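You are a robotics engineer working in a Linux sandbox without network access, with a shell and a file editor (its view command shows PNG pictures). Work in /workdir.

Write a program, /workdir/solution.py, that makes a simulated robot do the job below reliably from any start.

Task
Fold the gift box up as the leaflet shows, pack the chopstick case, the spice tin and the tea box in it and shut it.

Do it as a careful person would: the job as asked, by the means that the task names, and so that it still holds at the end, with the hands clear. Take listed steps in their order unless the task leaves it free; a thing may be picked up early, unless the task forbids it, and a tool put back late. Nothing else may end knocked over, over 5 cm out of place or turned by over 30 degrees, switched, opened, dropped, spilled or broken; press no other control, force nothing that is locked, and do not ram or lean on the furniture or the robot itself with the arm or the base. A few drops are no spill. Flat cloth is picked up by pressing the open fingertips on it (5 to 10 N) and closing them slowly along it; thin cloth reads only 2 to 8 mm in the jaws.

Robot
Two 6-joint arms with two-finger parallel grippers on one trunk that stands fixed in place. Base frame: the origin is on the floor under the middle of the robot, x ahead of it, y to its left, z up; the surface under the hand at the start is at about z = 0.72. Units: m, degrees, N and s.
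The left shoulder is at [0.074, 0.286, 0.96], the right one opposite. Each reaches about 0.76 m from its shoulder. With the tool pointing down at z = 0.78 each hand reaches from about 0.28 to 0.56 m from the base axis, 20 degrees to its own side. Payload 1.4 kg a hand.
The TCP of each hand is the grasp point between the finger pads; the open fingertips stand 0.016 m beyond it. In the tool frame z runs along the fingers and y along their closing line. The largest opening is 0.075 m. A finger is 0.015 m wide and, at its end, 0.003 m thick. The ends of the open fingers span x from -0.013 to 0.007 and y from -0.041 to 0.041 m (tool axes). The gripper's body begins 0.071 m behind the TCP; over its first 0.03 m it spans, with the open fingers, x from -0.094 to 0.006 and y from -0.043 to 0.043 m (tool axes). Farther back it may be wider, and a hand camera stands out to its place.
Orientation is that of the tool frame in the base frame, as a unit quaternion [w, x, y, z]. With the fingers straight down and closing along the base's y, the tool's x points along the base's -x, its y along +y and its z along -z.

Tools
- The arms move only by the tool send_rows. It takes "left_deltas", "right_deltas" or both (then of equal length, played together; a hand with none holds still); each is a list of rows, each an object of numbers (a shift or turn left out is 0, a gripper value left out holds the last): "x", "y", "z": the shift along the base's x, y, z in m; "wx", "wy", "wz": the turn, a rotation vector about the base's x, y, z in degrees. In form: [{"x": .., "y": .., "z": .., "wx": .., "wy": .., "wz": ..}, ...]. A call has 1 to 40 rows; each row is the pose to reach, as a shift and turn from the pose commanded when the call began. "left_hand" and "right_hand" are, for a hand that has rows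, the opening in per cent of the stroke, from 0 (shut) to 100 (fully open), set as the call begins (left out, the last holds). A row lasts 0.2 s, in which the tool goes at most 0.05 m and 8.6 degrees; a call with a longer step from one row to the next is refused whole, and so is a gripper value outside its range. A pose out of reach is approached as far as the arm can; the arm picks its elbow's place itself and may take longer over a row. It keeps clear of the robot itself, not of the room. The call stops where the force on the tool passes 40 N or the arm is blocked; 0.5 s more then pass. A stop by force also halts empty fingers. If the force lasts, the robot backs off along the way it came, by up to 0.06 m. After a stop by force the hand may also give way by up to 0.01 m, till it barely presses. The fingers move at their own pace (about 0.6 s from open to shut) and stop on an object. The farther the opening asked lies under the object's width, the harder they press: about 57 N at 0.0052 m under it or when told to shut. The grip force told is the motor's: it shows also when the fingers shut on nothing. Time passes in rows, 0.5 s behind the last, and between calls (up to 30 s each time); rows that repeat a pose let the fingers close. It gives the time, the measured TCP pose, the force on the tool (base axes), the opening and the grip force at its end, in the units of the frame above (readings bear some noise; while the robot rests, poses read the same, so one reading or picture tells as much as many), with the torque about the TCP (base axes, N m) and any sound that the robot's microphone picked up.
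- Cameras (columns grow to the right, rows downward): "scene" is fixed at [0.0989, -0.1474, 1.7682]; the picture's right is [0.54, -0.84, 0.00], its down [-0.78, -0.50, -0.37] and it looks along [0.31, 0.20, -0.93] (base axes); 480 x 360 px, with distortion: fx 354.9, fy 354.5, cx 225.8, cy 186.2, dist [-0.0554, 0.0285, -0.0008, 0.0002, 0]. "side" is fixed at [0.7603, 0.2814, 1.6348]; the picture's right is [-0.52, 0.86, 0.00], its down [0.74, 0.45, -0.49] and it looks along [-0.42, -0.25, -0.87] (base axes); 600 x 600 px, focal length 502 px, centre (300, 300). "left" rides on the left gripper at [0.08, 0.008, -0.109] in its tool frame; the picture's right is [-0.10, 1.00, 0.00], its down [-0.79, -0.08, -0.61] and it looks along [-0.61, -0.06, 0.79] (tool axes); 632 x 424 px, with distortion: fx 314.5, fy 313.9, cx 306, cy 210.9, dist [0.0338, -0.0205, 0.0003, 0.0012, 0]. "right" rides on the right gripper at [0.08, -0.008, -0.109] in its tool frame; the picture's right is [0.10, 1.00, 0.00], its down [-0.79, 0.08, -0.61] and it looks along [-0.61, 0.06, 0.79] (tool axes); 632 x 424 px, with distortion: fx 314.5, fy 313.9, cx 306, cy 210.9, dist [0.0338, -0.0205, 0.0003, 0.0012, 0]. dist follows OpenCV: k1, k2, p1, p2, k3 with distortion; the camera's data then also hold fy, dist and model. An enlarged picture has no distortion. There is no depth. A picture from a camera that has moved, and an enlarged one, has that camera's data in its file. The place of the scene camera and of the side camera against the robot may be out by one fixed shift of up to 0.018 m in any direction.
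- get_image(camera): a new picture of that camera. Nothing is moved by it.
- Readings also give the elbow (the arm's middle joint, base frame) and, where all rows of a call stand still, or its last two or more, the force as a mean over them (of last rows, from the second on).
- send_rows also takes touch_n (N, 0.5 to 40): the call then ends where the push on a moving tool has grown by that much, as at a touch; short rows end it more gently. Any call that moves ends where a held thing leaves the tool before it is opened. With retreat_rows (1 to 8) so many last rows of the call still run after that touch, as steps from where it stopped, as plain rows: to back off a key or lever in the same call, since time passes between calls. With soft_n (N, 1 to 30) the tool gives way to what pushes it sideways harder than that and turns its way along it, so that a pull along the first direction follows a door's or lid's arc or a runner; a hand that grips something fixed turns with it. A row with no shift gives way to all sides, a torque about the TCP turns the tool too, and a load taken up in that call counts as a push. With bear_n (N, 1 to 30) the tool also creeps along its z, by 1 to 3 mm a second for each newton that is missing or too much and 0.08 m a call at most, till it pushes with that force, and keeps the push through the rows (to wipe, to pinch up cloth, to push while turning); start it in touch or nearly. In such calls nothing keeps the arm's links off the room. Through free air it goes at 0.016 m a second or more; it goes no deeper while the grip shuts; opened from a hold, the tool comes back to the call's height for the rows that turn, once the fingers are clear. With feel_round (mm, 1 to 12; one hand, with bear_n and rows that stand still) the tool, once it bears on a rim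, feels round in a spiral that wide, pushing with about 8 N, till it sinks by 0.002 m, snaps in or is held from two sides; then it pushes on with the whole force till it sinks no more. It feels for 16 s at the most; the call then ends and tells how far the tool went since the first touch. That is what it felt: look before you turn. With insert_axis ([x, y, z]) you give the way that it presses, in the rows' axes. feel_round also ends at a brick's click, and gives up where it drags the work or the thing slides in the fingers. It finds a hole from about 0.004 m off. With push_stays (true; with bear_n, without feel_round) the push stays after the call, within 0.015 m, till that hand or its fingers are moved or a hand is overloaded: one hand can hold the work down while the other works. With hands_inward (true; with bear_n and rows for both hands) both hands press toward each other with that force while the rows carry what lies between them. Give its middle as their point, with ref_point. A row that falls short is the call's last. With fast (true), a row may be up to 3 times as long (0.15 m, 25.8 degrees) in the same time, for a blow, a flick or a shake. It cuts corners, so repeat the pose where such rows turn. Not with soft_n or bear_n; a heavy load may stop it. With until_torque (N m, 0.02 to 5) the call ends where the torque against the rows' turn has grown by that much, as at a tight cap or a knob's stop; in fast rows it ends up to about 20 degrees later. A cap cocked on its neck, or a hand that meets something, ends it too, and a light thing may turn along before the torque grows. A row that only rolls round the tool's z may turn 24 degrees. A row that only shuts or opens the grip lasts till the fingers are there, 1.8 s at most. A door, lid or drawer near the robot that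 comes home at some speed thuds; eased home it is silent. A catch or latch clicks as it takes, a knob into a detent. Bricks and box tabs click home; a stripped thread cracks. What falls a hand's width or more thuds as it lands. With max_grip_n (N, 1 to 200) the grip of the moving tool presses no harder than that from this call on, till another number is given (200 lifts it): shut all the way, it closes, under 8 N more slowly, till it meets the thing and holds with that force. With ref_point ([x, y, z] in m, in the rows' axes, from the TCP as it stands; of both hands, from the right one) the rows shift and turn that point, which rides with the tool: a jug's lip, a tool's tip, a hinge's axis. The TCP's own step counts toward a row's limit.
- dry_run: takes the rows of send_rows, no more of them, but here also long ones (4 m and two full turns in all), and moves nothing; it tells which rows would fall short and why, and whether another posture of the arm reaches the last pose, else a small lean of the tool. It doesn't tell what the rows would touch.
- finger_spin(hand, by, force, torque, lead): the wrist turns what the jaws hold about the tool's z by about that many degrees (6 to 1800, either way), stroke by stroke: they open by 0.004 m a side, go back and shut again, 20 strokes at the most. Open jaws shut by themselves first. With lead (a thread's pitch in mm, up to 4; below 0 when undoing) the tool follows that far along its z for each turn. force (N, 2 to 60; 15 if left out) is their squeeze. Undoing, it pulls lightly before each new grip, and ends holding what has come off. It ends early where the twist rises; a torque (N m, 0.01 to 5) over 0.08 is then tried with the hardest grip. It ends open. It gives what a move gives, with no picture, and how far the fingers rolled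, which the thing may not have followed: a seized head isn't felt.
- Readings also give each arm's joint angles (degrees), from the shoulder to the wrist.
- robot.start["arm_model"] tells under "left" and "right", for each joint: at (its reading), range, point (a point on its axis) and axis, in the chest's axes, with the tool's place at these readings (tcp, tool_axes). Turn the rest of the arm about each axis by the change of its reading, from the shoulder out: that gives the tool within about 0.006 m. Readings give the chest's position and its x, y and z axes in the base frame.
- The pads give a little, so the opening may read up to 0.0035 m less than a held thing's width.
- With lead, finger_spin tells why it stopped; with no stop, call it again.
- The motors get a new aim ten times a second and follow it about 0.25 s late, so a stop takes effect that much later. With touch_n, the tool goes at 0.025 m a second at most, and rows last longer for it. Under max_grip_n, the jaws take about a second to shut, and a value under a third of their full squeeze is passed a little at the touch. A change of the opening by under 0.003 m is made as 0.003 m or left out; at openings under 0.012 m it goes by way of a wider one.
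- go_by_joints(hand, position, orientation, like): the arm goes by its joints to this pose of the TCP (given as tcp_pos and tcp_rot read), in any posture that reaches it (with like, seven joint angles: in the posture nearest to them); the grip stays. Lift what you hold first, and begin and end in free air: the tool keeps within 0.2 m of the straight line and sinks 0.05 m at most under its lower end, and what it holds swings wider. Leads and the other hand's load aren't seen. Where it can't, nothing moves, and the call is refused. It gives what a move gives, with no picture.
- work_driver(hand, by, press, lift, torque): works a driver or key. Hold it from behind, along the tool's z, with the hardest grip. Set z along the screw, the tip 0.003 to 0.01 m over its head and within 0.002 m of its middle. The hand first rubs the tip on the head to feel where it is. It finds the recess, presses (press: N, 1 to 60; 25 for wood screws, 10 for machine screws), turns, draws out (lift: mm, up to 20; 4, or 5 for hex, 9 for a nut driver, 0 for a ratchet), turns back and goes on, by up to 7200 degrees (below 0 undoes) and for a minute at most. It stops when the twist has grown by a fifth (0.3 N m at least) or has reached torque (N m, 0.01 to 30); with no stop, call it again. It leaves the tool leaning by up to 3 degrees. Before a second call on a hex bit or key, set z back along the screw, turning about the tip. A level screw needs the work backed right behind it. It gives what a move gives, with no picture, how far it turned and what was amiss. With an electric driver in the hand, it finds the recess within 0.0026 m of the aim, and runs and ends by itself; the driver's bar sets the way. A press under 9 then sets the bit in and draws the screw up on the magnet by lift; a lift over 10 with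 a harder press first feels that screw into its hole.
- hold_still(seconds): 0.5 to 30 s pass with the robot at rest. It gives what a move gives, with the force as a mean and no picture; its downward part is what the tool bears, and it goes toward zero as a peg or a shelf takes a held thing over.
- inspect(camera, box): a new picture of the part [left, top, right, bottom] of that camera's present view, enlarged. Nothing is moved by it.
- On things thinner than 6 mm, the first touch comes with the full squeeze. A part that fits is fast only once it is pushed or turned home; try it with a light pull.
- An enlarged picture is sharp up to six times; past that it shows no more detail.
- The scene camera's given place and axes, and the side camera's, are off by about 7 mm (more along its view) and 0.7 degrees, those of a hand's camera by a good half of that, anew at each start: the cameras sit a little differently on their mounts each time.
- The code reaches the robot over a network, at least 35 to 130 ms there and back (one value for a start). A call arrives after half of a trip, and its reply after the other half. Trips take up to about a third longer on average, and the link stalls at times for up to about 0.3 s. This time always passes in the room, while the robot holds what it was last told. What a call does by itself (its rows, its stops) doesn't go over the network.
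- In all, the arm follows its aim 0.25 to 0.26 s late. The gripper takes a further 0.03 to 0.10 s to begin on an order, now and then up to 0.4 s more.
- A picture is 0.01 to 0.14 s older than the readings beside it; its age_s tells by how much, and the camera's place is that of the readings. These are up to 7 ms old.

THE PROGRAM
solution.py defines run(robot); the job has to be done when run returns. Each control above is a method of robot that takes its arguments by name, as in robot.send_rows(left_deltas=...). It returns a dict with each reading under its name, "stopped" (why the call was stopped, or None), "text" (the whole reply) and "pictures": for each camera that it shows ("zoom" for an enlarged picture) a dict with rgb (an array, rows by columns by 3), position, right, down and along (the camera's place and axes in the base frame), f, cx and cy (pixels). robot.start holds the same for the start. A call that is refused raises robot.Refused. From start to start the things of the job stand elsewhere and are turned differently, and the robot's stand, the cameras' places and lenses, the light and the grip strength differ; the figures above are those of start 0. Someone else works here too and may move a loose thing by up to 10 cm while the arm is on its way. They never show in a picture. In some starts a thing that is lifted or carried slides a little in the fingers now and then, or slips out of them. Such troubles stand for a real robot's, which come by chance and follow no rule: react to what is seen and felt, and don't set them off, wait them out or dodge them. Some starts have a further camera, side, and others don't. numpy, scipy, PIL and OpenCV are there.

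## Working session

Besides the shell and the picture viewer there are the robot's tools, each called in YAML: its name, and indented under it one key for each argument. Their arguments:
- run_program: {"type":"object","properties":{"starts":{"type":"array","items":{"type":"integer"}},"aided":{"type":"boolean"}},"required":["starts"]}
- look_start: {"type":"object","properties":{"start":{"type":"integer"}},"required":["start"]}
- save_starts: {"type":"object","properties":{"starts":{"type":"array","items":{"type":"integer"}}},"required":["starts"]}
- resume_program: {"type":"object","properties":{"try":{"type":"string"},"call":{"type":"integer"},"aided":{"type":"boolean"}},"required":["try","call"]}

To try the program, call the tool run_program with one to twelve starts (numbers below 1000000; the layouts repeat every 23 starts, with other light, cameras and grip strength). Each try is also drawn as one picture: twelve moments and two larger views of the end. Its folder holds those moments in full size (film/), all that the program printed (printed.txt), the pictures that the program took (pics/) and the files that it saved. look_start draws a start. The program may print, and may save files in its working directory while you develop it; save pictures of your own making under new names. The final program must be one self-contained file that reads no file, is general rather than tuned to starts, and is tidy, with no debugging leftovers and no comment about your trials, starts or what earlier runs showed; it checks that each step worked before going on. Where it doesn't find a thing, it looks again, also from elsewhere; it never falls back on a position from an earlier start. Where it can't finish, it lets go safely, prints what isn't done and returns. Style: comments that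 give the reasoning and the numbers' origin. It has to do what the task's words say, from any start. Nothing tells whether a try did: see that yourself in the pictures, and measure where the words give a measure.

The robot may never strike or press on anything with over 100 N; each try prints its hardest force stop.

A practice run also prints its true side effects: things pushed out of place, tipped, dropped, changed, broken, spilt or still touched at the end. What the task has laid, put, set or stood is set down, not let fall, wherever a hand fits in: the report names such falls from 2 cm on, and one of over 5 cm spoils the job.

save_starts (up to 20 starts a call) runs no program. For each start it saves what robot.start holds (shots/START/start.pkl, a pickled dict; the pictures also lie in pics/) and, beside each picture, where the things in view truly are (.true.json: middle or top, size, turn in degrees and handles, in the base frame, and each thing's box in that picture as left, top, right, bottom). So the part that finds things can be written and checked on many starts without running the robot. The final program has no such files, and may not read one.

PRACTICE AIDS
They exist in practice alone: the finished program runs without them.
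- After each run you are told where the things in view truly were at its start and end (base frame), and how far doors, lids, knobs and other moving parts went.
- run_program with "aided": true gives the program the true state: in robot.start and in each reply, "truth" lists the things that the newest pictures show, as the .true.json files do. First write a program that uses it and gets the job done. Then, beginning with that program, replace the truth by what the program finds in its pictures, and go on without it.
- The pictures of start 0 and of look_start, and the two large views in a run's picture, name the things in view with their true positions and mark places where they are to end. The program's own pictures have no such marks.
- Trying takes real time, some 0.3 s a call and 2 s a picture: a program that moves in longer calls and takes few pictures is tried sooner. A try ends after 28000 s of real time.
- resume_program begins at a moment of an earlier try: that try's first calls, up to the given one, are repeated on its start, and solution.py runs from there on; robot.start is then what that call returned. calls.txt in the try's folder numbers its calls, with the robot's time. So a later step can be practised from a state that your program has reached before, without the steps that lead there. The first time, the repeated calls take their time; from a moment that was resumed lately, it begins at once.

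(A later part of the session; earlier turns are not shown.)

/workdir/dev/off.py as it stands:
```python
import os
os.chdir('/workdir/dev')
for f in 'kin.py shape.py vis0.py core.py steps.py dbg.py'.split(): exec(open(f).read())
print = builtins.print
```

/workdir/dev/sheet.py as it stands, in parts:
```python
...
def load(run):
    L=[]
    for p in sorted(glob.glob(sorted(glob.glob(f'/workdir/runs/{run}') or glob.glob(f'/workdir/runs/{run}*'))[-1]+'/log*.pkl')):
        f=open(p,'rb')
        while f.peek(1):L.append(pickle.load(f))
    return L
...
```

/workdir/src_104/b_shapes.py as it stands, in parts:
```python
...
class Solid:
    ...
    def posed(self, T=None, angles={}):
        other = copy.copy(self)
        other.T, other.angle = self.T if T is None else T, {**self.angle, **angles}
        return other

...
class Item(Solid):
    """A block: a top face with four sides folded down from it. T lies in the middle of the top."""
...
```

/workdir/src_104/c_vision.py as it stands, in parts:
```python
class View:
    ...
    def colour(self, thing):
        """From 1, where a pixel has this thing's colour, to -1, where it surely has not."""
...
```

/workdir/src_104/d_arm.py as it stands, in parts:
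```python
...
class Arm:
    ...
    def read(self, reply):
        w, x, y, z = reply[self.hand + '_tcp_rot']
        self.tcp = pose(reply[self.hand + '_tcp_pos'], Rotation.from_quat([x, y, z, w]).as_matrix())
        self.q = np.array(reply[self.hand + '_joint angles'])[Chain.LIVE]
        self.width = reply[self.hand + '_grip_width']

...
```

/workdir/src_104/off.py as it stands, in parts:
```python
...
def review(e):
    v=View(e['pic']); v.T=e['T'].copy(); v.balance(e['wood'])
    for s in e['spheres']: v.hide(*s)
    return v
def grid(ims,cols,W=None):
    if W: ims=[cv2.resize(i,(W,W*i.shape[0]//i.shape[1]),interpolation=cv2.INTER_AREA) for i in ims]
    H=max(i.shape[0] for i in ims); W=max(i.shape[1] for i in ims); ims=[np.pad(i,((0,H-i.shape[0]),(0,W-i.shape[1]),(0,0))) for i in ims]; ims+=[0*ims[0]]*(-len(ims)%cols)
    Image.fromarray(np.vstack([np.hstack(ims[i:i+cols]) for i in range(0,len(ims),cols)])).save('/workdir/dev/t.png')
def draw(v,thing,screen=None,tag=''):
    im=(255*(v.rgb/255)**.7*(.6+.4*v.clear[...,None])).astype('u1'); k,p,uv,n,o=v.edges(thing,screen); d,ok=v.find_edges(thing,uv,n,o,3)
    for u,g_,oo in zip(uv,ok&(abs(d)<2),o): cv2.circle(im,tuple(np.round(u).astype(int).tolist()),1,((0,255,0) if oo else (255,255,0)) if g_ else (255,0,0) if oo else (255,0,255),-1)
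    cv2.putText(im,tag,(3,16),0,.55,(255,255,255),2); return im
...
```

```bash
cd /workdir; cat src/a_geometry.py src/b_shapes.py src/c_vision.py
```

```text
import contextlib
import copy
import heapq
import itertools
import re

import cv2
import numpy as np
from scipy import ndimage
from scipy.optimize import least_squares
from scipy.spatial import ConvexHull, cKDTree
from scipy.spatial.transform import Rotation

rad, deg, norm = np.radians, np.degrees, np.linalg.norm
UP = np.array([0, 0, 1.])
TABLE = .72


class Failed(Exception):
    """A step did not work."""


def vec(*v):
    return np.array(v + (0,) * (3 - len(v)), float)


def mm(*v):
    return vec(*v) / 1e3


def unit(v):
    return np.asarray(v, float) / (norm(v, axis=-1, keepdims=True) + 1e-12)


def cos_sin(degrees):
    return np.cos(rad(degrees)), np.sin(rad(degrees))


def rotm(degrees):
    return cv2.Rodrigues(rad(np.asarray(degrees, float)))[0]


def rotv(R):
    return deg(Rotation.from_matrix(R[:3, :3]).as_rotvec())


def axes(z, x):
    """The rotation with this z axis whose x axis comes nearest to x."""
    z = unit(z)
    x = unit(x - z * np.dot(x, z))
    return np.column_stack([x, np.cross(z, x), z])


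def pose(p, R=np.eye(3)):
    T = np.eye(4)
    T[:3, :3], T[:3, 3] = R, p
    return T


def turn(point, axis, degrees):
    R = rotm(np.multiply(axis, degrees))
    return pose(point - R @ point, R)


def inv(T):
    return pose(-T[:3, :3].T @ T[:3, 3], T[:3, :3].T)


def apply(T, p):
    return np.asarray(p, float) @ T[:3, :3].T + T[:3, 3]


def blend(A, B, t):
    return pose(A[:3, 3] + t * (B - A)[:3, 3], rotm(t * rotv(B @ inv(A))) @ A[:3, :3])


def gap(A, B):
    """Distance and angle between two poses."""
    return norm((A - B)[:3, 3]), norm(rotv(A @ inv(B)))


def raised(T, height):
    return pose(height * UP) @ T


def mirrored(half):
    return half + [(-x, y) for x, y in half[::-1] if x]


SIDE = {-1: 'left', 1: 'right'}
END = {-1: 'front', 1: 'back'}
PANELS = {
    'base': (None, (0, 0), mirrored([(90.7, -56), (90.7, 56)])),
    'front wall': ('base', (0, -1), mirrored([(0, -107), (5, -108.2), (9, -111.7), (11, -117.6), (88.4, -117.6),
                                              (88.4, -56)])),
    'back wall': ('base', (0, 1), mirrored([(88.4, 56), (88.4, 117.9)])),
    'lid': ('back wall', (0, 1), mirrored([(82.6, 117.9), (82.6, 227.6)])),
    'tuck flap': ('lid', (0, 1), mirrored([(78.6, 227.6), (78.6, 261), (76.9, 269.3), (72.2, 276.4), (65, 281.1),
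                                           (56.6, 282.8)]))}
PANELS.update({
    f'{side} {name}': (parent, (s, 0), [(s * x, y) for x, y in outline][::s])
    for s, side in SIDE.items() for name, parent, outline in (
        ('front ear', 'front wall',
         [(88.4, -115.8), (116, -114), (140, -100.3), (140, -63), (137, -58.7), (88.4, -58.5)]),
        ('back ear', 'back wall', [(88.4, 58.5), (137, 58.7), (140, 63), (140, 100.3), (116, 114), (88.4, 115.8)]),
        ('outer wall', 'base', [(90.7, -56.3), (152.7, -56.6), (152.7, 56.6), (90.7, 56.3)]),
        ('wall top', f'{side} outer wall', [(152.7, -53.7), (157.6, -53.7), (157.6, 53.7), (152.7, 53.7)]),
        ('inner wall', f'{side} wall top', [(157.6, -53.7), (218, -50.5), (218, 50.5), (157.6, 53.7)]),
        ('lid wing', 'lid', [(82.6, 119.5), (95, 122.3), (102.8, 126.4), (109.6, 131.5), (117.5, 139.4),
                             (124.6, 148.3), (131, 157), (136, 166), (136, 203), (82.6, 222)]))})
GOODS = {'chopstick case': (130, 28, 17), 'spice tin': (70, 44, 18), 'tea box': (80, 46, 18)}


class Solid:
    """Flat panels joined by hinges. T is its pose, None until it has been seen."""

    def __init__(self, name, panels, thick, angle):
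        self.name, self.panels, self.thick = name, panels, thick / 1e3
        self.T, self.angle = None, dict.fromkeys(panels, angle)
        outlines = [np.array(outline) / 1e3 for _, _, outline in panels.values()]
        self.corners = [np.c_[outline, [self.thick / 2] * len(outline)] for outline in outlines]
        self.hulls = [ConvexHull(outline).equations for outline in outlines]
        rim, skin = [], []
        for k, corners in enumerate(self.corners):
            for a, b in zip(corners, np.roll(corners, -1, 0)):
                n = int(norm(b - a) / .004)
                rim += [(k, a + (b - a) * (i + .5) / n, np.cross(unit(b - a), UP)) for i in range(n)]
            xs, ys, zs = [np.linspace(c.min(), c.max(), int(np.ptp(c) / .01) + 2) for c in corners.T]
            skin += [(k, (x, y, zs[0])) for x in xs for y in ys]
        self.rim, self.skin = ([np.array(column) for column in zip(*rows)] for rows in (rim, skin))
        beyond = self.rim[1] + .0005 * self.rim[2]
        self.cut = ~np.any([self.within(hull, beyond) for hull in self.hulls], 0)

    @staticmethod
    def within(hull, points):
        return (points[:, :2] @ hull[:, :2].T + hull[:, 2]).max(1) < 0

    def posed(self, T=None, angles={}):
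        other = copy.copy(self)
        other.T, other.angle = self.T if T is None else T, {**self.angle, **angles}
        return other

    def frames(self):
        """For each panel, the pose that takes it from the flat pattern to its place."""
        frames = {}
        for name, (parent, out, outline) in self.panels.items():
            hinge = mm(*out) * min(np.dot(outline, out)) + self.thick / 2 * UP
            frames[name] = frames.get(parent, self.T) @ turn(hinge, (out[1], -out[0], 0), self.angle[name])
        return frames

    def place(self, panels, points):
        F = np.array(list(self.frames().values()))[panels]
        return np.einsum('nij,nj->ni', F[:, :3, :3], points) + F[:, :3, 3]

    def cloud(self):
        return self.place(*self.skin)

    def hit(self, eye, rays):
        """How far along each ray the first panel is met."""
        first = np.full(len(rays), np.inf)
        for F, hull in zip(self.frames().values(), self.hulls):
            start, way = apply(inv(F), eye), rays @ F[:3, :3]
            t = (self.thick / 2 - start[2]) / (way[:, 2] + 1e-12)
            first = np.where((t > 0) & (t < first) & self.within(hull, start + t[:, None] * way), t, first)
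        return first


class Item(Solid):
    """A block: a top face with four sides folded down from it. T lies in the middle of the top."""

    def __init__(self, name):
        x, y, h = np.multiply(GOODS[name], (.5, .5, 1))
        panels = {'top': (None, (0, 0), mirrored([(x, -y), (x, y)]))}
        for s in (-1, 1):
            panels['end', s] = ('top', (s, 0), s * np.array([(x, -y), (x + h, -y), (x + h, y), (x, y)]))
            panels['flank', s] = ('top', (0, s), s * np.array(mirrored([(x, y), (x, y + h)])))
        super().__init__(name, panels, 0, -90)
        self.length, self.width, self.height = mm(*GOODS[name])


class View:
    """A picture and the pose T of its camera (x right, y down, z along)."""

    def __init__(self, picture):
        self.rgb = cv2.GaussianBlur(picture['rgb'].astype('f4'), (0, 0), .8)
        self.size = np.array(self.rgb.shape[1::-1])
        self.T = pose(picture['position'], axes(picture['along'], picture['right']))
        self.f = np.array([picture['f'], picture.get('fy', picture['f'])])
        self.centre = np.array([picture['cx'], picture['cy']]) - .5
        self.dist = np.asarray(picture.get('dist', np.zeros(5)), float)
        self.clear = np.ones(self.rgb.shape[:2], 'f4')

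    def project(self, points, T=None):
        X = apply(inv(self.T if T is None else T), points)
        x, y = (X[..., i] / np.maximum(X[..., 2], 1e-3) for i in (0, 1))
        r = np.minimum(x * x + y * y, 2)
        k1, k2, p1, p2, _ = self.dist
        k, xy = 1 + k1 * r + k2 * r * r, np.clip(2 * x * y, -2, 2)
        return self.centre + self.f * np.stack([x * k + p1 * xy + p2 * (r + 2 * np.minimum(x * x, 2)),
                                                y * k + p2 * xy + p1 * (r + 2 * np.minimum(y * y, 2))], -1)

    def rays(self, pixels):
        flat = cv2.undistortPoints(((pixels - self.centre) / self.f).reshape(-1, 1, 2), np.eye(3), self.dist)
        return unit(np.c_[flat[:, 0], np.ones(len(flat))]) @ self.T[:3, :3].T

    @staticmethod
    def at(image, pixels):
        return ndimage.map_coordinates(image, [pixels[..., 1], pixels[..., 0]], order=1, output='f4')

    def wood(self):
        """The table's colour in this camera."""
        pixels = self.project(table_grid(vec(.55, 0, TABLE), (.25, .45), .01))
        colours = np.stack([self.at(self.rgb[..., i], pixels) for i in range(3)], -1)
        colours = colours[colours[..., 0] > 1.6 * colours[..., 2] + 5]
        if len(colours) < 50:
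            raise Failed('the table is not in view')
        return np.median(colours, 0)

    def balance(self, wood):
        r, g, b = cv2.split((self.rgb * (1, .67, .37) / wood).astype('f4'))
        self.warmth = (r - b) / (r + b + .05)
        self.tint = (g - .476 * r - .524 * b) / (r + g + b + .15)
        self.red = r - .5 * b

    def hide(self, centres, radii):
        """Mark what the arms' spheres cover."""
        ring = np.transpose(cos_sin(np.arange(0, 360, 30)))
        for centre, radius in zip(centres, radii):
            if apply(inv(self.T), centre)[2] > radius + .015:
                across = axes(centre - self.T[:3, 3], self.T[:3, 0])[:, :2]
                outline = self.project(centre + radius * ring @ across.T)
                cv2.fillPoly(self.clear, [np.clip(outline, -9999, 9999).astype('i4')], 0)

    def colour(self, thing):
        """From 1, where a pixel has this thing's colour, to -1, where it surely has not."""
        if thing.name == 'gift box':
            return np.interp(self.warmth, (-.15, .02, .15, .3), (1, 0, 0, -1))
        if thing.name == 'chopstick case':
            level = np.where(self.warmth > .1, np.interp(self.tint, (-.09, -.02), (1, -1)), -1)
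        else:
            own = (-1, -.3, -.3, 1) if thing.name == 'spice tin' else (1, 1, 1, -.3)
            level = np.minimum(np.interp(self.tint + .1 * np.maximum(self.warmth - .6, 0), (.01, .045), (-1, 1)),
                               np.interp(self.warmth, (.1, .15, .415, .425), own))
        stroke = 2 * round(.0025 * self.f[0] / norm((self.T - thing.T)[:3, 3])) + 1
        return cv2.morphologyEx(level, cv2.MORPH_CLOSE, np.ones((stroke, stroke)))

    def find_edges(self, thing, pixels, normals, outline, reach):
        """Along each normal: how many pixels off the thing's colour ends, and whether it does."""
        steps = np.arange(-reach - 3, reach + 3.1, .5)
        lines = pixels[:, None] + steps[:, None] * normals[:, None]
        if isinstance(thing, Item):
            level = -self.at(self.colour(thing), lines)
            valid = (level[:, :-12] < .2) & (level[:, 12:] > .5)
        else:
            level, warmth = self.at(self.red, lines), self.at(self.warmth, lines)
            inner, outer = warmth[:, :-12], warmth[:, 12:]
            valid = (inner < 0) & np.where(outline[:, None], outer > .15, warmth[:, 8:-4] > inner + .05)
        slope, steps = level[:, 7:-5] - level[:, 5:-7], steps[6:-6]
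        peak = slope >= ndimage.maximum_filter1d(slope, 3, mode='constant', cval=np.inf)
        score = slope * (valid & peak) * (1 - .5 * (steps / reach) ** 2)
        best = np.clip(score.argmax(1), 1, len(steps) - 2)
        a, b, c = (slope[np.arange(len(best)), best + i] for i in (-1, 0, 1))
        return steps[best] + np.clip((a - c) / np.minimum(a - 2 * b + c, -1e-9), -2, 2) / 4, score.max(1) > .006

    def edges(self, thing, screen=None):
        """The edge points of thing that should show: panel, place in the pattern, pixel, normal, on outline."""
        (panels, points, outward), eye = thing.rim, self.T[:3, 3]
        P = thing.place(panels, points)
        out, face = ((thing.place(panels, points + d) - P) for d in (outward, UP))
        facing, front = ((unit(eye - P) * d).sum(1) for d in (out, face))
        pixels = self.project(P)
        normals = unit(self.project(P + 1e-3 * np.cross(face, out)) - pixels)[:, ::-1] * (-1, 1) * np.sign(front)[:, None]
        inner = P - .0015 * out - eye
        seen = (thing.hit(eye, inner) > 1 - 1e-6) & (self.at(self.clear, pixels) > .99) & (abs(front) > .05)
        if screen:
            seen &= screen.hit(eye, P + .003 * (out + UP) - eye) > 1
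        outline = np.isinf(thing.hit(eye, self.rays(pixels + 1.5 * normals))) & np.isinf(
            thing.hit(eye, self.rays(pixels + (3 + .002 * self.f[0] / norm(inner, axis=1))[:, None] * normals)))
        use = seen & (outline | thing.cut & (facing > .3) & (thing.thick > 0))
        points = points + np.outer(np.sign(front) * ~(outline & (facing > 0)), thing.thick / 2 * UP)
        panels, points = panels[use], points[use]
        return panels, points, self.project(thing.place(panels, points)), normals[use], outline[use]


def table_grid(centre, half, step):
    x, y = (np.arange(-round(h / step), round(h / step) + 1) * step for h in half)
    return centre + np.stack(np.meshgrid(x, y, 0, indexing='ij'), -1)[:, :, 0]


def search(views, thing, half, yaws, step=.003, screen=None):
    """Slide and turn thing over the table to where its outline covers most of its colour."""
    centre = thing.T[:3, 3]
    faces = [apply(F, corners) for F, corners in zip(thing.frames().values(), thing.corners)]
    size = round(1.2 * norm(np.vstack(faces) - centre, axis=1).max() / step) + 4
    grid = table_grid(centre, np.add(half, size * step), step)
    maps = [view.at(view.colour(thing) * view.clear, view.project(grid)) for view in views]
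    for view, seen in zip(views, maps):
        if screen:
            seen *= screen.hit(view.T[:3, 3], grid.reshape(-1, 3) - view.T[:3, 3]).reshape(seen.shape) > 1
    best = -np.inf, None
    for yaw in yaws:
        spin, total = turn(centre, UP, yaw), 0
        for view, seen in zip(views, maps):
            eye, shadow = view.T[:3, 3], np.zeros((2 * size + 1,) * 2, 'f4')
            for face in faces:
                rays = apply(spin, face) - eye
                cast = eye - centre + rays * (centre[2] - eye[2]) / np.minimum(rays[:, 2:], -.01)
                cv2.fillPoly(shadow, [np.round(cast[:, 1::-1] / step + size).astype('i4')], 1)
            total = total + cv2.matchTemplate(seen, shadow, cv2.TM_CCORR) / shadow.sum()
        i, j = np.unravel_index(total.argmax(), total.shape)
        if total[i, j] > best[0]:
            best = total[i, j], pose(grid[i + size, j + size] - centre) @ spin @ thing.T
    return thing.posed(best[1]), best[0]


def scan(views, box, ranges):
    """The box with those of the guessed hinge angles that the pictures bear out best: edge points that show,
    less 0.4 for each that should, plus the card (less the wood) that the model covers, in 5 mm cells."""
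    cards = [view.colour(box) * view.clear / (.005 * view.f[0] / norm((view.T - box.T)[:3, 3])) ** 2 for view in views]

    def agreement(other):
        total = 0
        for view, card in zip(views, cards):
            _, _, pixels, normals, outline = view.edges(other)
            offset, found = view.find_edges(other, pixels, normals, outline, 4)
            shadow = np.zeros_like(view.clear)
            for F, corners in zip(other.frames().values(), other.corners):
                cv2.fillPoly(shadow, [view.project(apply(F, corners)).round().astype('i4')], 1)
            total += found @ (1 - (offset / 6) ** 2) - .4 * outline.sum() + (shadow * card).sum()
        return total
    guesses = (dict(zip(ranges, angles)) for angles in itertools.product(*ranges.values()))
    return max(box, *(box.posed(angles=angles) for angles in guesses), key=agreement)


def fit(views, thing, reaches, loose=(.02, .02, 0, 0, 0, 10), hinges={}, camera=(0,) * 6, screen=None):
    """Pull the model's edges onto those in the pictures. Gives the model, the share of its outline found,
    and the information matrix."""
    spread = np.r_[camera, loose, list(hinges.values())]
    free, mounts = np.flatnonzero(spread), [view.T for view in views]

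    def model(x):
        d = np.zeros(len(spread))
        d[free] = x * spread[free]
        angles = {name: thing.angle[name] + change for name, change in zip(hinges, d[12:])}
        return thing.posed(thing.T @ pose(d[6:9], rotm(d[9:12])), angles), pose(d[:3], rotm(d[3:6]))

    x = np.zeros(len(free))
    for reach in reaches:
        now, nudge = model(x)
        trials = [model(x + 1e-3 * e) for e in np.eye(len(x))]
        rows = []
        for view, mount in zip(views, mounts):
            view.T = mount @ nudge
            panels, points, pixels, normals, outline = view.edges(now, screen)
            J = np.stack([((view.project(other.place(panels, points), mount @ shift) - pixels) * normals).sum(1)
                          for other, shift in trials], 1) * 1e3
            rows.append((J, outline, *view.find_edges(now, pixels, normals, outline, reach)))
        J, outline, offset, found = map(np.concatenate, zip(*rows))
        change, noise = 0 * x, max(reach / 4, .7)
        for _ in range(8):
            weight = found / noise ** 2 / (1 + ((offset - J @ change) / noise) ** 2) ** (1 if reach > 12 else 2)
            information = J.T @ (J * weight[:, None])
            change = np.linalg.solve(information + 10 * np.eye(len(x)), J.T @ (weight * offset) - 10 * x)
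        x = x + change
    now, nudge = model(x)
    for view, mount in zip(views, mounts):
        view.T = mount @ nudge
    good = found & (abs(offset - J @ change) < 2)
    now.points, now.share = good.sum(), good[outline].sum() / max(outline.sum(), 1)
    now.information = information / np.outer(spread[free], spread[free])
    return now


def table_bounds(view):
    """Least x, least y and greatest y of the table top, which is brighter than the floor around it."""
    grid = table_grid(vec(.4, 0, TABLE), (.32, .85), .004)
    pixels = view.project(grid)
    light = np.log(np.maximum(view.at(view.red, pixels), 0) + .05)
    usable = view.at(view.clear, pixels) > .99
    wood = usable & (view.at(view.warmth, pixels) > .3)
    x, y = grid[:, 0, 0], grid[0, :, 1]
    bounds = []
    for axis, way, allowed, band in ((0, 3, x < .42, abs(y) < .4), (1, 3, y < -.3, x > .36), (1, -3, y > .3, x > .36)):
        valid = np.roll(wood, -way, axis) & np.roll(usable, way, axis)
        drop = valid & (np.roll(light, -way, axis) - np.roll(light, way, axis) > .25)
        count, hits = (np.compress(band, m, 1 - axis).sum(1 - axis) for m in (valid, drop))
        share = ndimage.uniform_filter1d(hits / (count + 10), 5) * allowed
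        places = (x, y)[axis]
        seen = places[count > 10]
        bounds.append(places[share.argmax()] if share.max() > .5 else seen.min() if way > 0 else seen.max())
    return bounds
```

```bash
cd /workdir; cat src/d_arm.py src/dbg.py src/off.py; cat src/b; cat src/t13.py
```

```text
class Chain:
    """Kinematics of one arm. Of the seven joints listed, the third is fixed."""
    LIVE = [0, 1, 3, 4, 5, 6]

    def __init__(self, start, hand):
        model, chest = start['arm_model'][hand], np.array(start['chest position'])
        self.at, self.range, self.point, self.axis = (
            np.array(model[key], float)[self.LIVE] for key in ('at', 'range', 'point', 'axis'))
        self.point, self.axis = self.point + chest, unit(self.axis)
        self.range[2, 0] = 18
        x, _, z = np.array(model['tool_axes'])
        self.tool = pose(model['tcp'] + chest, axes(z, x))

    def links(self, q):
        """The TCP's pose, and a point on and the direction of each joint's axis."""
        T, points, directions = np.eye(4), [], []
        for point, axis, angle in zip(self.point, self.axis, q - self.at):
            points.append(apply(T, point))
            directions.append(T[:3, :3] @ axis)
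            T = T @ turn(point, axis, angle)
        return T @ self.tool, np.array(points), np.array(directions)

    def jacobian(self, q):
        T, points, directions = self.links(q)
        return T, np.vstack([np.cross(directions, T[:3, 3] - points).T, directions.T])

    def solve(self, goal, q, zero):
        """Damped least squares; a radian counts as 0.2 m. Gives the joints and what is left to go."""
        scale, (low, high) = np.array([1, 1, 1, .2, .2, .2]), self.range.T + zero
        for _ in range(40):
            T, J = self.jacobian(q)
            error = np.r_[(goal - T)[:3, 3], rad(rotv(goal @ inv(T)))] * scale
            if norm(error) < 2e-4:
                break
            J = J * scale[:, None]
            for _ in range(2):
                step = deg(J.T @ np.linalg.solve(J @ J.T + 1e-4 * np.eye(6), error))
                J = J * np.where(step > 0, q < high, q > low)
            if abs(step).max() < .005:
                break
            q = np.clip(q + step * min(1, 25 / abs(step).max()), low, high)
        return q, norm(error)


TIP = pose(.016 * UP)
STIFF = rad([80, 80, 80, 15, 10, 10])
RUB = np.array([.4, .62, .62, .8, .8, 1])
RUB_LOAD = np.array([0, .09, .08, .3, 1.1, 0])
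SAG = np.array([0, -.2, -.12, -.08, 0, 0])
FLEX = np.array([0, .065, .03, .45, .9, 0])
LASH = np.array([.18, .09, .03, .05, .1, .11])
SWEEP = np.array([1, 1, .8, .6, .5, .75])


class Arm:
    GUESS = np.array([0.] * 6 + [0, 0, 0, 0, -.9, 0] + [0] * 6)
    SPREAD = np.array([1, 1, 1, 4, 3, 3] + [20, 20, 15, .4, .4, 1] + [3, 3, 4, .4, .4, .4])

    def __init__(self, start, s):
        self.s, self.hand = s, SIDE[s]
        self.chain = Chain(start, self.hand)
        self.cal, self.sights = self.GUESS.copy(), []
        self.way, self.force = np.zeros(6), np.zeros(6)
        self.read(start)
        self.sent, self.goal = self.tcp, self.q
        self.mount = inv(self.tcp @ TIP) @ View(start['pictures'][self.hand]).T
        self.park = pose((.25, -.5 * s, .93), axes((.2, .25 * s, -1), vec(-.8, -s)))
        self.load = self.source = None

    def read(self, reply):
        w, x, y, z = reply[self.hand + '_tcp_rot']
        self.tcp = pose(reply[self.hand + '_tcp_pos'], Rotation.from_quat([x, y, z, w]).as_matrix())
        self.q = np.array(reply[self.hand + '_joint angles'])[Chain.LIVE]
        self.width = reply[self.hand + '_grip_width']

    def weight(self, q):
        """Gravity's torque on each joint."""
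        T, P, A = self.chain.links(q)
        centres = np.array([P[0], (P[1] + P[2]) / 2, (P[2] + P[3]) / 2, P[4], P[5], apply(T, mm(-35, 0, -85))])
        masses = np.array([0, 1.3, .9, .45, .35, .6])
        lever = np.array([masses[j:] @ (centres[j:] - P[j]) for j in range(6)])
        return 9.81 * (lever[:, 0] * A[:, 1] - lever[:, 1] * A[:, 0])

    @property
    def base(self):
        return pose(self.cal[6:9] / 1e3) @ turn(self.chain.point[0], self.cal[9:12], 1)

    @property
    def eye(self):
        return self.mount @ pose(self.cal[12:15] / 1e3, rotm(self.cal[15:]))

    def tip_at(self, q, way=0):
        return self.base @ self.chain.links(q + self.cal[:6] + FLEX * self.weight(q) - LASH * way)[0] @ TIP

    @property
    def tip(self):
        return self.tip_at(self.q, self.way)

    @property
    def wanted(self):
        return self.tip_at(self.goal)

    def outward(self, point):
        """The level line from the arm's base to a point."""
        return (point - apply(self.base, self.chain.point[0])) * (1, 1, 0)

    def solve(self, T, near=(35, 45, 80, 50, 90, 0)):
        zero = self.cal[:6]
        q, error = self.chain.solve(inv(self.base) @ T @ inv(TIP), near + zero, zero)
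        return q - zero - FLEX * self.weight(q), error

    def room(self, T):
        """Degrees to the nearest joint limit at this pose; -1 if it is out of reach."""
        q, error = self.solve(T)
        return -1 if error > 1e-3 else min((q - self.chain.range[:, 0]).min(), (self.chain.range[:, 1] - q).min())

    def spheres(self, q, width):
        """Centres and radii of spheres that cover the arm; the first twelve are the fingers."""
        T, P, A = self.chain.links(q + self.cal[:6])
        w = width * 500
        jaw = [(-2, w + 1, -7, 8), (-9, w + 2, -24, 14), (-8, w + 6, -48, 15), (-36, w + 6, -50, 16),
               (-55, w + 8, -66, 18), (-12, w + 8, -68, 18)] + [(x, 25 + w / 2, -88, 22) for x in (-14, -44, -74)]
        hand = np.array([(x, s * y, z, r) for x, y, z, r in jaw for s in (-1, 1)]
                        + [(-14, 0, -88, 22), (-44, 0, -120, 32), (-44, 0, -160, 34), (85, 0, -132, 26)]
                        + [(x, 0, -138, 14) for x in (5, 30, 55)]) / 1e3
        motor = A[4] * np.sign(A[4] @ np.cross(P[4] - P[3], np.cross(UP, P[3] - P[0])))
        links = np.vstack([np.linspace(P[4] + .06 * motor, P[4], 3), (P[3] + P[4]) / 2,
                           np.linspace(P[3], P[2], 6), np.linspace(P[2], P[1], 6)[1:4]])
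        return (np.vstack([apply(self.base @ T @ TIP, hand[:, :3]), apply(self.base, links)]),
                np.r_[hand[:, 3], [.04] * len(links)])

    def calibrate(self):
        """Fit the arm's errors to its sights of the blank. Gives each sight's misfit in standard deviations."""
        def misfit(cal):
            self.cal = cal
            errors, base, eye = [(cal - self.GUESS) / self.SPREAD], self.base, TIP @ self.eye
            for q, T, weights in self.sights:
                E = inv(T) @ base @ self.chain.links(q + cal[:6])[0] @ eye
                e = weights @ np.r_[E[:3, 3], rotv(E)]
                errors.append(e / (1 + e @ e / 30) ** .25)
            return np.concatenate(errors)
        best = least_squares(misfit, self.cal, method='lm', xtol=1e-4, ftol=1e-4).x
        return norm(misfit(best)[18:].reshape(-1, 6), axis=1)


import builtins, os, sys, pickle, time
np.set_printoptions(precision=1, suppress=True, linewidth=200)
def log(*a):
    s = ' '.join('%.2f' % x if isinstance(x, (float, np.floating)) else str(x) for x in a)
    with open('out.txt', 'a') as f: builtins.print(' '.join(s.split()).replace('[ ', '['), file=f)
print = log
Rig.calls = 0; Rig.align = None; Rig.true = {}; Rig.clock = 0
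def truth(r):
    return {t['name'].replace('gift box ', ''): t for t in r.get('truth') or []}
def short(n):
    return ''.join(w[0] for w in n.split()) if ' ' in n else n
def true_box(T):
    b = T['gift box']; yaw = rad(b['yaw'])
    ref = {'front wall': (0, -.056), 'back wall': (0, .056), 'left outer wall': (-.0907, 0), 'right outer wall': (.0907, 0)}
    P = np.array([(0, 0)] + [ref[n] for n in ref if n in T]); Q = np.array([b['centre'][:2]] + [T[n]['pivot'][:2] for n in ref if n in T])
    p = (P - P.mean(0)) @ [1, 1j]; q = (Q - Q.mean(0)) @ [1, 1j]
    R = rotm([0, 0, deg(np.angle((q * p.conj()).sum() + .004 * np.exp(1j * yaw)))])
    return pose([*(Q - P @ R[:2, :2].T).mean(0), 0.72], R)
def angles(T):
    s = ' '.join('%s=%.0f' % (short(n), t['now']) for n, t in sorted(T.items()) if abs(t.get('now', 0)) > 1.5 and not (n != 'back wall' and abs(t['now'] - 90) < 2.5 and n.split()[-1] in ('ear', 'top', 'wall')))
    b = T.get('gift box')
    return s + (' | box %d %d %d' % (b['centre'][0] * 1e3, b['centre'][1] * 1e3, b['yaw']) + (' tilt %d' % b['tilt'] if b['tilt'] else '') if b else '')
def wrap(cls, name):
    def deco(f):
        inner = getattr(cls, name); setattr(cls, name, lambda g, *a, **k: f(g, inner, *a, **k))
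    return deco
@wrap(Rig, 'call')
def _(g, inner, control, **k):
    Rig.last = g; r = inner(g, control, **k); g.calls += 1; g.clock = r.get('time_s', g.clock)
    if r.get('pictures'): g.true = truth(r)
    else:
        for a in g.both: a.felt = r.get(a.hand + '_ft_force', (0, 0, 0))
        extra = [l[:150] for l in r['text'].split('\n') if not l.startswith(('time_s', 'left_', 'right_', 'chest', 'left joints allow', 'right joints allow', 'stops so far'))]
        if extra: log('!%d' % g.calls, *extra)
        if r['stopped'] and 'force' in r['stopped'] and g.box.T is not None: say(g, 'STOP', cam='side', size=.5, at=(0, -.03, .08))
    return r
@wrap(Rig, 'view')
def _(g, inner, camera, r):
    v = inner(g, camera, r); f = sys._getframe(3)
    if camera == 'scene': g.seen = g.true
    e = dict(tag=f.f_code.co_name, cam=camera, n=g.calls, pic=next(iter(r['pictures'].values())), T=v.T, wood=g.wood[camera], spheres=[a.spheres(a.q, a.width) for a in g.both], tips=[a.tip for a in g.both],
             truth=g.true, align=g.align, box=(g.box.T, dict(g.box.angle)), items={n: i.T for n, i in g.items.items()})
    with open('log%02d.pkl' % (g.calls // 50), 'ab') as f: pickle.dump(e, f)
    return v
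def miss(g, T, truly, period=360):
    E = inv(g.align @ truly) @ T; return np.r_[E[:2, 3] * 1e3, (rotv(E)[2] + period / 2) % period - period / 2]
@wrap(Rig, 'locate')
def _(g, inner, hinges=(), hands=(), **k):
    g.box.__dict__.setdefault('points', 0); g.box.__dict__.setdefault('share', 0)
    try: return inner(g, hinges, hands, **k)
    finally:
        b = g.box; T = g.seen
        if g.align is None and 'gift box' in T: g.align = b.T @ inv(true_box(T))
        log('#%d locate' % g.calls, b.points, b.share, 'err', miss(g, b.T, true_box(T)) if 'gift box' in T else np.r_[b.T[:2, 3] * 1e3, rotv(b.T)[2]].round(), *['%s %.0f' % (short(n), b.angle[n]) + ('/%.0f' % T[n]['now'] if n in T else '') for n in PANELS if n in hinges or n in T and abs(T[n]['now'] - b.angle[n]) > (5 if b.angle[n] else 12)])
def say(g, tag, size=.42, cam='scene', at=(0, .03, .04)):
    s = ''; B = g.box.T
    for a in g.both:
        if gap(a.wanted, a.park)[0] > .02: s += ' %s %s e%s' % (a.hand[0].upper(), (apply(inv(B), a.tip[:3, 3]) * 1e3).round().astype(int), (B[:3, :3].T @ (a.tip - a.wanted)[:3, 3] * 1e3).round().astype(int)) + (' w%.0f' % (a.width * 1e3)) * int(a.width > .001) + (' f%s q%s' % ((B[:3, :3].T @ a.felt).round().astype(int), a.q.round().astype(int)) if 'force' in SHOW else '')
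    if size and (tag == 'STOP' or sys._getframe(1).f_code.co_name in SHOW):
        v = g.scene if cam == 'scene' or g.side_view is None else g.side_view; p = apply(B, at); u = v.project(p); h = v.f[0] * size / norm(p - v.T[:3, 3]) / 2 * v.size / v.size[1]
        r = g.call('inspect', camera='scene' if v is g.scene else 'side', box=np.r_[np.maximum(u - h, 0), np.minimum(u + h, v.size)].astype(int).tolist()); s += ' | ' + angles(g.true)
        with open('log%02d.pkl' % (g.calls // 50), 'ab') as f: pickle.dump(dict(tag=tag, n=g.calls, pic=r['pictures']['zoom']), f)
    log('#%d' % g.calls, tag, s)
SHOW = ()
def pack(o):
    if isinstance(o, Solid): return ('Solid', o.name, o.T, o.angle)
    if isinstance(o, (Arm, Chain, View)): return ('obj', type(o).__name__, pack(o.__dict__))
    return {k: pack(v) for k, v in o.items() if k not in ('robot', 'both', 'moving')} if isinstance(o, dict) else o
def unpack(o):
    if isinstance(o, tuple) and o and isinstance(o[0], str):
        if o[0] == 'Solid':
            s = (Item(o[1]) if o[1] in GOODS else Solid(o[1], PANELS, 1.6, 0.)).posed(*o[2:]); s.points = 0; s.share = 0.; return s
        if o[0] == 'obj':
            c = globals()[o[1]]; x = c.__new__(c); x.__dict__.update(unpack(o[2])); return x
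    return {k: unpack(v) for k, v in o.items()} if isinstance(o, dict) else o
def checkpoint(g, name):
    pickle.dump(pack(g.__dict__), open('cp_%s.pkl' % name, 'wb')); log('CHECKPOINT', name, g.calls, 't=%.0f' % g.clock, time.strftime('%H:%M:%S'))
def restore(robot, path):
    g = Job.__new__(Job); g.__dict__.update(unpack(pickle.load(open('/workdir/runs/' + path, 'rb')))); g.robot = robot; g.moving = []; g.__dict__.setdefault('doubts', ()); 'locked' in g.__dict__ or g.__dict__.update(heard=[], locked={s for s in SIDE if g.box.angle[SIDE[s] + ' inner wall'] > 80}); g.both = tuple(g.arm.values()); return g
def fresh(robot):
    g = Job(robot); p = robot.start['pictures'].get('side'); g.side_view = p and View(p); return g
def guarded(f):
    def run(robot):
        try: f(robot)
        except Exception:
            import traceback; log([(f.name, f.lineno) for f in traceback.extract_tb(sys.exc_info()[2])][1:], repr(sys.exc_info()[1]))
        with contextlib.suppress(Exception): 'stay' in SHOW or Rig.last.withdraw()
    return run

def item_error(g, it):
    t = g.seen.get(it.name)
    return miss(g, it.T, pose(t['centre'], rotm(t['yaw'] * UP)), 180).round() if t and g.align is not None else (it.T[:2, 3] * 1e3).round()
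def closeup(g, a, tag, half=40):
    v = View(g.robot.start['pictures'][a.hand]) if False else None
    p = apply(inv(a.eye), (0, 0, 0)); u = np.array([310, 211]) + 314 * p[:2] / p[2]
    r = g.call('inspect', camera=a.hand, box=np.r_[u - (1.5 * half, half), u + (1.5 * half, half)].astype(int).tolist())
    with open('log%02d.pkl' % (g.calls // 50), 'ab') as f: pickle.dump(dict(tag=tag, n=g.calls, pic=r['pictures']['zoom']), f)
    say(g, tag + ' ' + angles(g.true) + ' f%s' % (g.box.T[:3, :3].T @ a.felt).round(), 0)
def resume(robot, specs):
    import glob
    r = robot.start if 'left_joint angles' in robot.start else robot.hold_still(seconds=.5); q = np.r_[r['left_joint angles'], r['right_joint angles']]
    G = [(restore(robot, p[14:]), name, last) for run, name, last in specs for p in glob.glob('/workdir/runs/%s/cp_%s.pkl' % (run + '_start*' * ('_' not in run), name))]
    g, name, last = min(G, key=lambda o: norm(np.r_[o[0].arm[-1].q, o[0].arm[1].q] - np.delete(q, (2, 9))) + abs(o[0].clock - r['time_s']) / 10); g.calls += r is not robot.start; return g, name, last
import glob
for f in sorted(glob.glob('/workdir/src/[a-g]_*.py'))+['/workdir/src/dbg.py']: exec(open(f).read())
print = log = builtins.print
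sys.path.insert(0,'/workdir/dev'); from sheet import load
from PIL import Image
def review(e):
    v=View(e['pic']); v.T=e['T'].copy(); v.balance(e['wood'])
    for s in e['spheres']: v.hide(*s)
    return v
def grid(ims,cols,W=None):
    if W: ims=[cv2.resize(i,(W,W*i.shape[0]//i.shape[1]),interpolation=cv2.INTER_AREA) for i in ims]
    H=max(i.shape[0] for i in ims); W=max(i.shape[1] for i in ims); ims=[np.pad(i,((0,H-i.shape[0]),(0,W-i.shape[1]),(0,0))) for i in ims]; ims+=[0*ims[0]]*(-len(ims)%cols)
    Image.fromarray(np.vstack([np.hstack(ims[i:i+cols]) for i in range(0,len(ims),cols)])).save('/workdir/dev/t.png')
def draw(v,thing,screen=None,tag=''):
    im=(255*(v.rgb/255)**.7*(.6+.4*v.clear[...,None])).astype('u1'); k,p,uv,n,o=v.edges(thing,screen); d,ok=v.find_edges(thing,uv,n,o,3)
    for u,g_,oo in zip(uv,ok&(abs(d)<2),o): cv2.circle(im,tuple(np.round(u).astype(int).tolist()),1,((0,255,0) if oo else (255,255,0)) if g_ else (255,0,0) if oo else (255,0,255),-1)
    cv2.putText(im,tag,(3,16),0,.55,(255,255,255),2); return im
def near(g,a,T,w=0,panels=('lid','tuck flap','left lid wing','right lid wing'),first=0):
    q,e=a.solve(T); P,r=a.spheres(q,w); P,r=P[first:],r[first:]; k,p=g.box.skin; names=list(PANELS); ok=np.isin(k,[names.index(n) for n in panels])&np.array([Solid.within(g.box.hulls[i]-(0,0,.002),x[None])[0] for i,x in zip(k,p)])
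    d,j=cKDTree(g.box.place(k[ok],p[ok])).query(P); i=(d-r).argmin(); return round((d-r)[i]*1e3) if e<3e-3 else -99,i+first
#!/bin/bash
cd /workdir/src; cat [a-g]_*.py dbg.py ${1:-x.py} > ../solution.py; python3 -m py_compile ../solution.py; rm -f ../dev/t.png
exec(open('/workdir/src/off.py').read())
if not os.path.exists('/workdir/dev/inbox2.pkl'):
    A=[]
    for d in sorted(glob.glob('/workdir/runs/096_start*')+glob.glob('/workdir/runs/095_start*')):
        for e in load(os.path.basename(d)):
            if e['tag']=='find' and e['cam']=='scene' and e['box'][1]['left inner wall']>80 and e['pic']['f']>800:
                for n,T in e['items'].items():
                    v=View(e['pic']); v.T=e['T']
                    if T is not None and norm(T[:2,3]-e['box'][0][:2,3])<.06 and norm(v.project(T[:3,3])-v.size/2)<25: A.append((d[-2:],e,n))
    A=[a for i,a in enumerate(A) if (a[0],a[2]) not in [(b[0],b[2]) for b in A[:i]]]
    pickle.dump(A,open('/workdir/dev/inbox2.pkl','wb'))
for st,e,n in pickle.load(open('/workdir/dev/inbox2.pkl','rb')):
    v=review(e); it=Item(n); it=it.posed(e['items'][n],dict.fromkeys(it.panels,-150)); box=Solid('gift box',PANELS,1.6,0.).posed(*e['box'])
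    gs,sc=search([v],it,(.05,.05),range(-90,90,6),.002,box); s=fit([v],gs,(12,8,4,3),screen=box)
    P=apply(it.T,table_grid(vec(0),(it.length/2-.005,it.width/2-.005),.002).reshape(-1,3)); P=P[box.hit(v.T[:3,3],P-v.T[:3,3])>1]; u=v.project(P)
    print(st,n[:5],'%.2f %d %.2f'%(sc,s.points,s.share),'vis',len(P),'warm %.2f tint %.3f'%(np.median(v.at(v.warmth,u)),np.median(v.at(v.tint,u))),[int(np.median(v.at(v.rgb[...,i],u))) for i in range(3)],e['wood'].round(),'col %.2f'%v.at(v.colour(it),u).mean())
```

```bash
cd /workdir; grep -E "spot|moved|CHECK" runs/104_start59/out.txt | head -30; echo; grep -E "spot|moved|CHECK" runs/104_start48/out.txt | tail -22; for s in 52 61 68; do echo == $s; grep -B3 -A2 -E "^[a-z]+: the (spice|tea|chop).* moved" runs/104_start$s/out.txt; done
```

```text
#5 spot chopstick case 0.79 84 0.98 [338. 330.]
#7 spot spice tin 0.77 50 0.78 [262. -227.]
#9 spot tea box 0.74 41 0.58 [467. -275.]
CHECKPOINT cal 39 t=70 23:32:24
#40 spot chopstick case 0.79 85 0.99 [1. -0. 0.]
#41 spot spice tin 0.74 49 0.77 [-0. -0. 0.]
#42 spot tea box 0.77 41 0.58 [0. 2. -1.]
#45 spot chopstick case 0.65 54 0.77 [-20. -0. 0.]
edges: the chopstick case has been moved
#52 spot chopstick case 0.80 86 1.00 [1. -0. 0.]
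#53 spot spice tin 0.74 49 0.77 [-1. -0. 0.]
#54 spot tea box 0.77 41 0.58 [0. 2. -0.]
#57 spot chopstick case 0.56 52 0.79 [-25. 0. 0.]
edges: the chopstick case has been moved
#64 spot chopstick case 0.78 83 0.97 [1. -0. 0.]
#65 spot spice tin 0.74 50 0.78 [-0. -0. 0.]
#66 spot tea box 0.77 41 0.58 [0. 2. -1.]
#69 spot chopstick case 0.60 54 0.81 [-22. 0. 0.]
edges: the chopstick case has been moved
#76 spot chopstick case 0.78 83 0.97 [1. -0. 0.]
#77 spot spice tin 0.74 50 0.78 [-0. -0. 0.]
#78 spot tea box 0.77 41 0.58 [0. 2. -1.]
#81 spot chopstick case 0.64 56 0.85 [-21. 0. 0.]
edges: the chopstick case has been moved
#88 spot chopstick case 0.78 86 1.00 [1. -0. 0.]
#89 spot spice tin 0.74 50 0.78 [-1. -0. 0.]
#90 spot tea box 0.77 41 0.58 [0. 2. -0.]
#93 spot chopstick case 0.65 51 0.84 [-27. -0. 0.]
edges: the chopstick case has been moved

CHECKPOINT sides 320 t=707 23:45:38
#321 spot spice tin 0.74 49 0.77 [-3. -4. -0.]
#324 spot spice tin 1.01 53 0.49 [-2. -5. -1.]
#339 spot spice tin 0.61 16 0.29 [-0. -1. -9.]
#340 spot tea box 0.91 59 0.82 [-1. 5. -1.]
#343 spot tea box 1.29 83 0.70 [-2. 5. 0.]
#359 spot tea box 0.81 37 0.65 [-2. 1. -0.]
#360 spot chopstick case 0.42 84 0.93 [2. -1. -1.]
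#363 spot chopstick case 0.49 47 0.82 [-33. 3. -1.]
pack: the chopstick case has been moved
#370 spot chopstick case 0.39 77 0.86 [2. -1. -1.]
#373 spot chopstick case 0.49 46 0.84 [-37. 3. -1.]
pack: the chopstick case has been moved
#380 spot chopstick case 0.39 79 0.88 [2. -1. -1.]
#383 spot chopstick case 0.50 49 0.83 [-29. 3. -1.]
pack: the chopstick case has been moved
#390 spot chopstick case 0.39 80 0.89 [2. -1. -1.]
#393 spot chopstick case 0.50 43 0.78 [-38. 2. -1.]
pack: the chopstick case has been moved
#400 spot chopstick case 0.40 80 0.89 [2. -1. -1.]
#403 spot chopstick case 0.50 48 0.84 [-32. 3. -1.]
pack: the chopstick case has been moved
== 52
#66 spot tea box 0.77 43 0.61 [0. -3. -0.]
#69 spot spice tin 0.72 10 0.11 [6. 8. -15.]
#72 spot spice tin 0.71 38 0.57 [2. -1. -2.]
edges: the spice tin has been moved
#73 locate 359 0.90 err [0. 0. 0.]
#74 spot chopstick case 0.81 74 0.82 [0. -0. -0.]
== 61
#48 spot spice tin 0.78 58 0.87 [-1. 0. -0.]
#49 spot tea box 0.80 50 0.69 [1. -2. 0.]
#52 spot chopstick case 0.79 82 0.95 [1. 1. 0.]
edges: the chopstick case has been moved
#58 locate 386 0.96 err [-0. -0. -0.]
#59 spot chopstick case 0.66 83 0.97 [1. 1. 1.]
== 68
#82 spot tea box 0.81 53 0.73 [2. -2. -1.]
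#85 spot tea box 0.43 4 0.06 [4. -11. 19.]
#88 spot tea box 0.80 61 0.84 [2. -2. -0.]
edges: the tea box has been moved
#89 locate 376 0.94 err [0. 0. 0.]
#90 spot chopstick case 0.72 85 0.97 [-1. 1. -1.]
```

```bash
cd /workdir; cat > src/t15.py <<'E'
exec(open('/workdir/src/off.py').read())
ims=[]
for run,ns,name in (('104_start59',(44,45),'chopstick case'),('104_start48',(362,363),'chopstick case'),('104_start52',(68,69),'spice tin'),('104_start68',(84,85),'tea box'),('104_start61',(51,52),'chopstick case')):
    E=[e for e in load(run) if e['n'] in ns and 'T' in e]
    for e in E:
        v=review(e); it=Item(name).posed(e['items'][name]); ims.append(cv2.resize(draw(v,it,None,run[-2:]),(420,300)))
        c=v.colour(it)*v.clear; ims.append(cv2.resize(np.dstack([(127+127*c).astype('u1')]*3),(420,300)))
grid(ims,4)
E
python3 src/t15.py; grep -E "spot|moved|CHECK" runs/104_start61/out.txt | sed -n 1,14p;  grep -E "spot|moved|CHECK" runs/104_start52/out.txt | sed -n 5,20p
```

```text
#5 spot chopstick case 0.64 81 0.94 [310. 96.]
#7 spot spice tin 0.78 55 0.82 [388. -432.]
#9 spot tea box 0.79 55 0.76 [542. -421.]
CHECKPOINT cal 46 t=86 23:32:57
#47 spot chopstick case 0.66 79 0.92 [-0. 1. 0.]
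#48 spot spice tin 0.78 58 0.87 [-1. 0. -0.]
#49 spot tea box 0.80 50 0.69 [1. -2. 0.]
#52 spot chopstick case 0.79 82 0.95 [1. 1. 0.]
edges: the chopstick case has been moved
#59 spot chopstick case 0.66 83 0.97 [1. 1. 1.]
#60 spot spice tin 0.78 61 0.91 [-1. 0. -0.]
#61 spot tea box 0.80 49 0.68 [-0. -2. 0.]
#64 spot chopstick case 1.11 98 0.78 [2. 1. 1.]
#78 spot chopstick case 0.64 78 0.87 [1. 1. 0.]
#45 spot chopstick case 0.80 39 0.71 [0. -1. -1.]
#46 spot spice tin 0.62 31 0.48 [1. -1. 0.]
#47 spot tea box 0.77 46 0.66 [1. -3. -0.]
#50 spot chopstick case 0.88 43 0.49 [4. -2. -1.]
#64 spot chopstick case 0.82 74 0.82 [-0. -0. -0.]
#65 spot spice tin 0.61 29 0.44 [1. 0. -4.]
#66 spot tea box 0.77 43 0.61 [0. -3. -0.]
#69 spot spice tin 0.72 10 0.11 [6. 8. -15.]
#72 spot spice tin 0.71 38 0.57 [2. -1. -2.]
edges: the spice tin has been moved
#74 spot chopstick case 0.81 74 0.82 [0. -0. -0.]
#75 spot spice tin 0.72 35 0.52 [2. -1. -0.]
#76 spot tea box 0.79 44 0.63 [1. -3. -0.]
#79 spot spice tin 1.15 24 0.28 [2. 1. -0.]
#93 spot chopstick case 0.81 77 0.86 [0. -0. -0.]
#94 spot spice tin 0.74 39 0.61 [1. -1. 0.]
```

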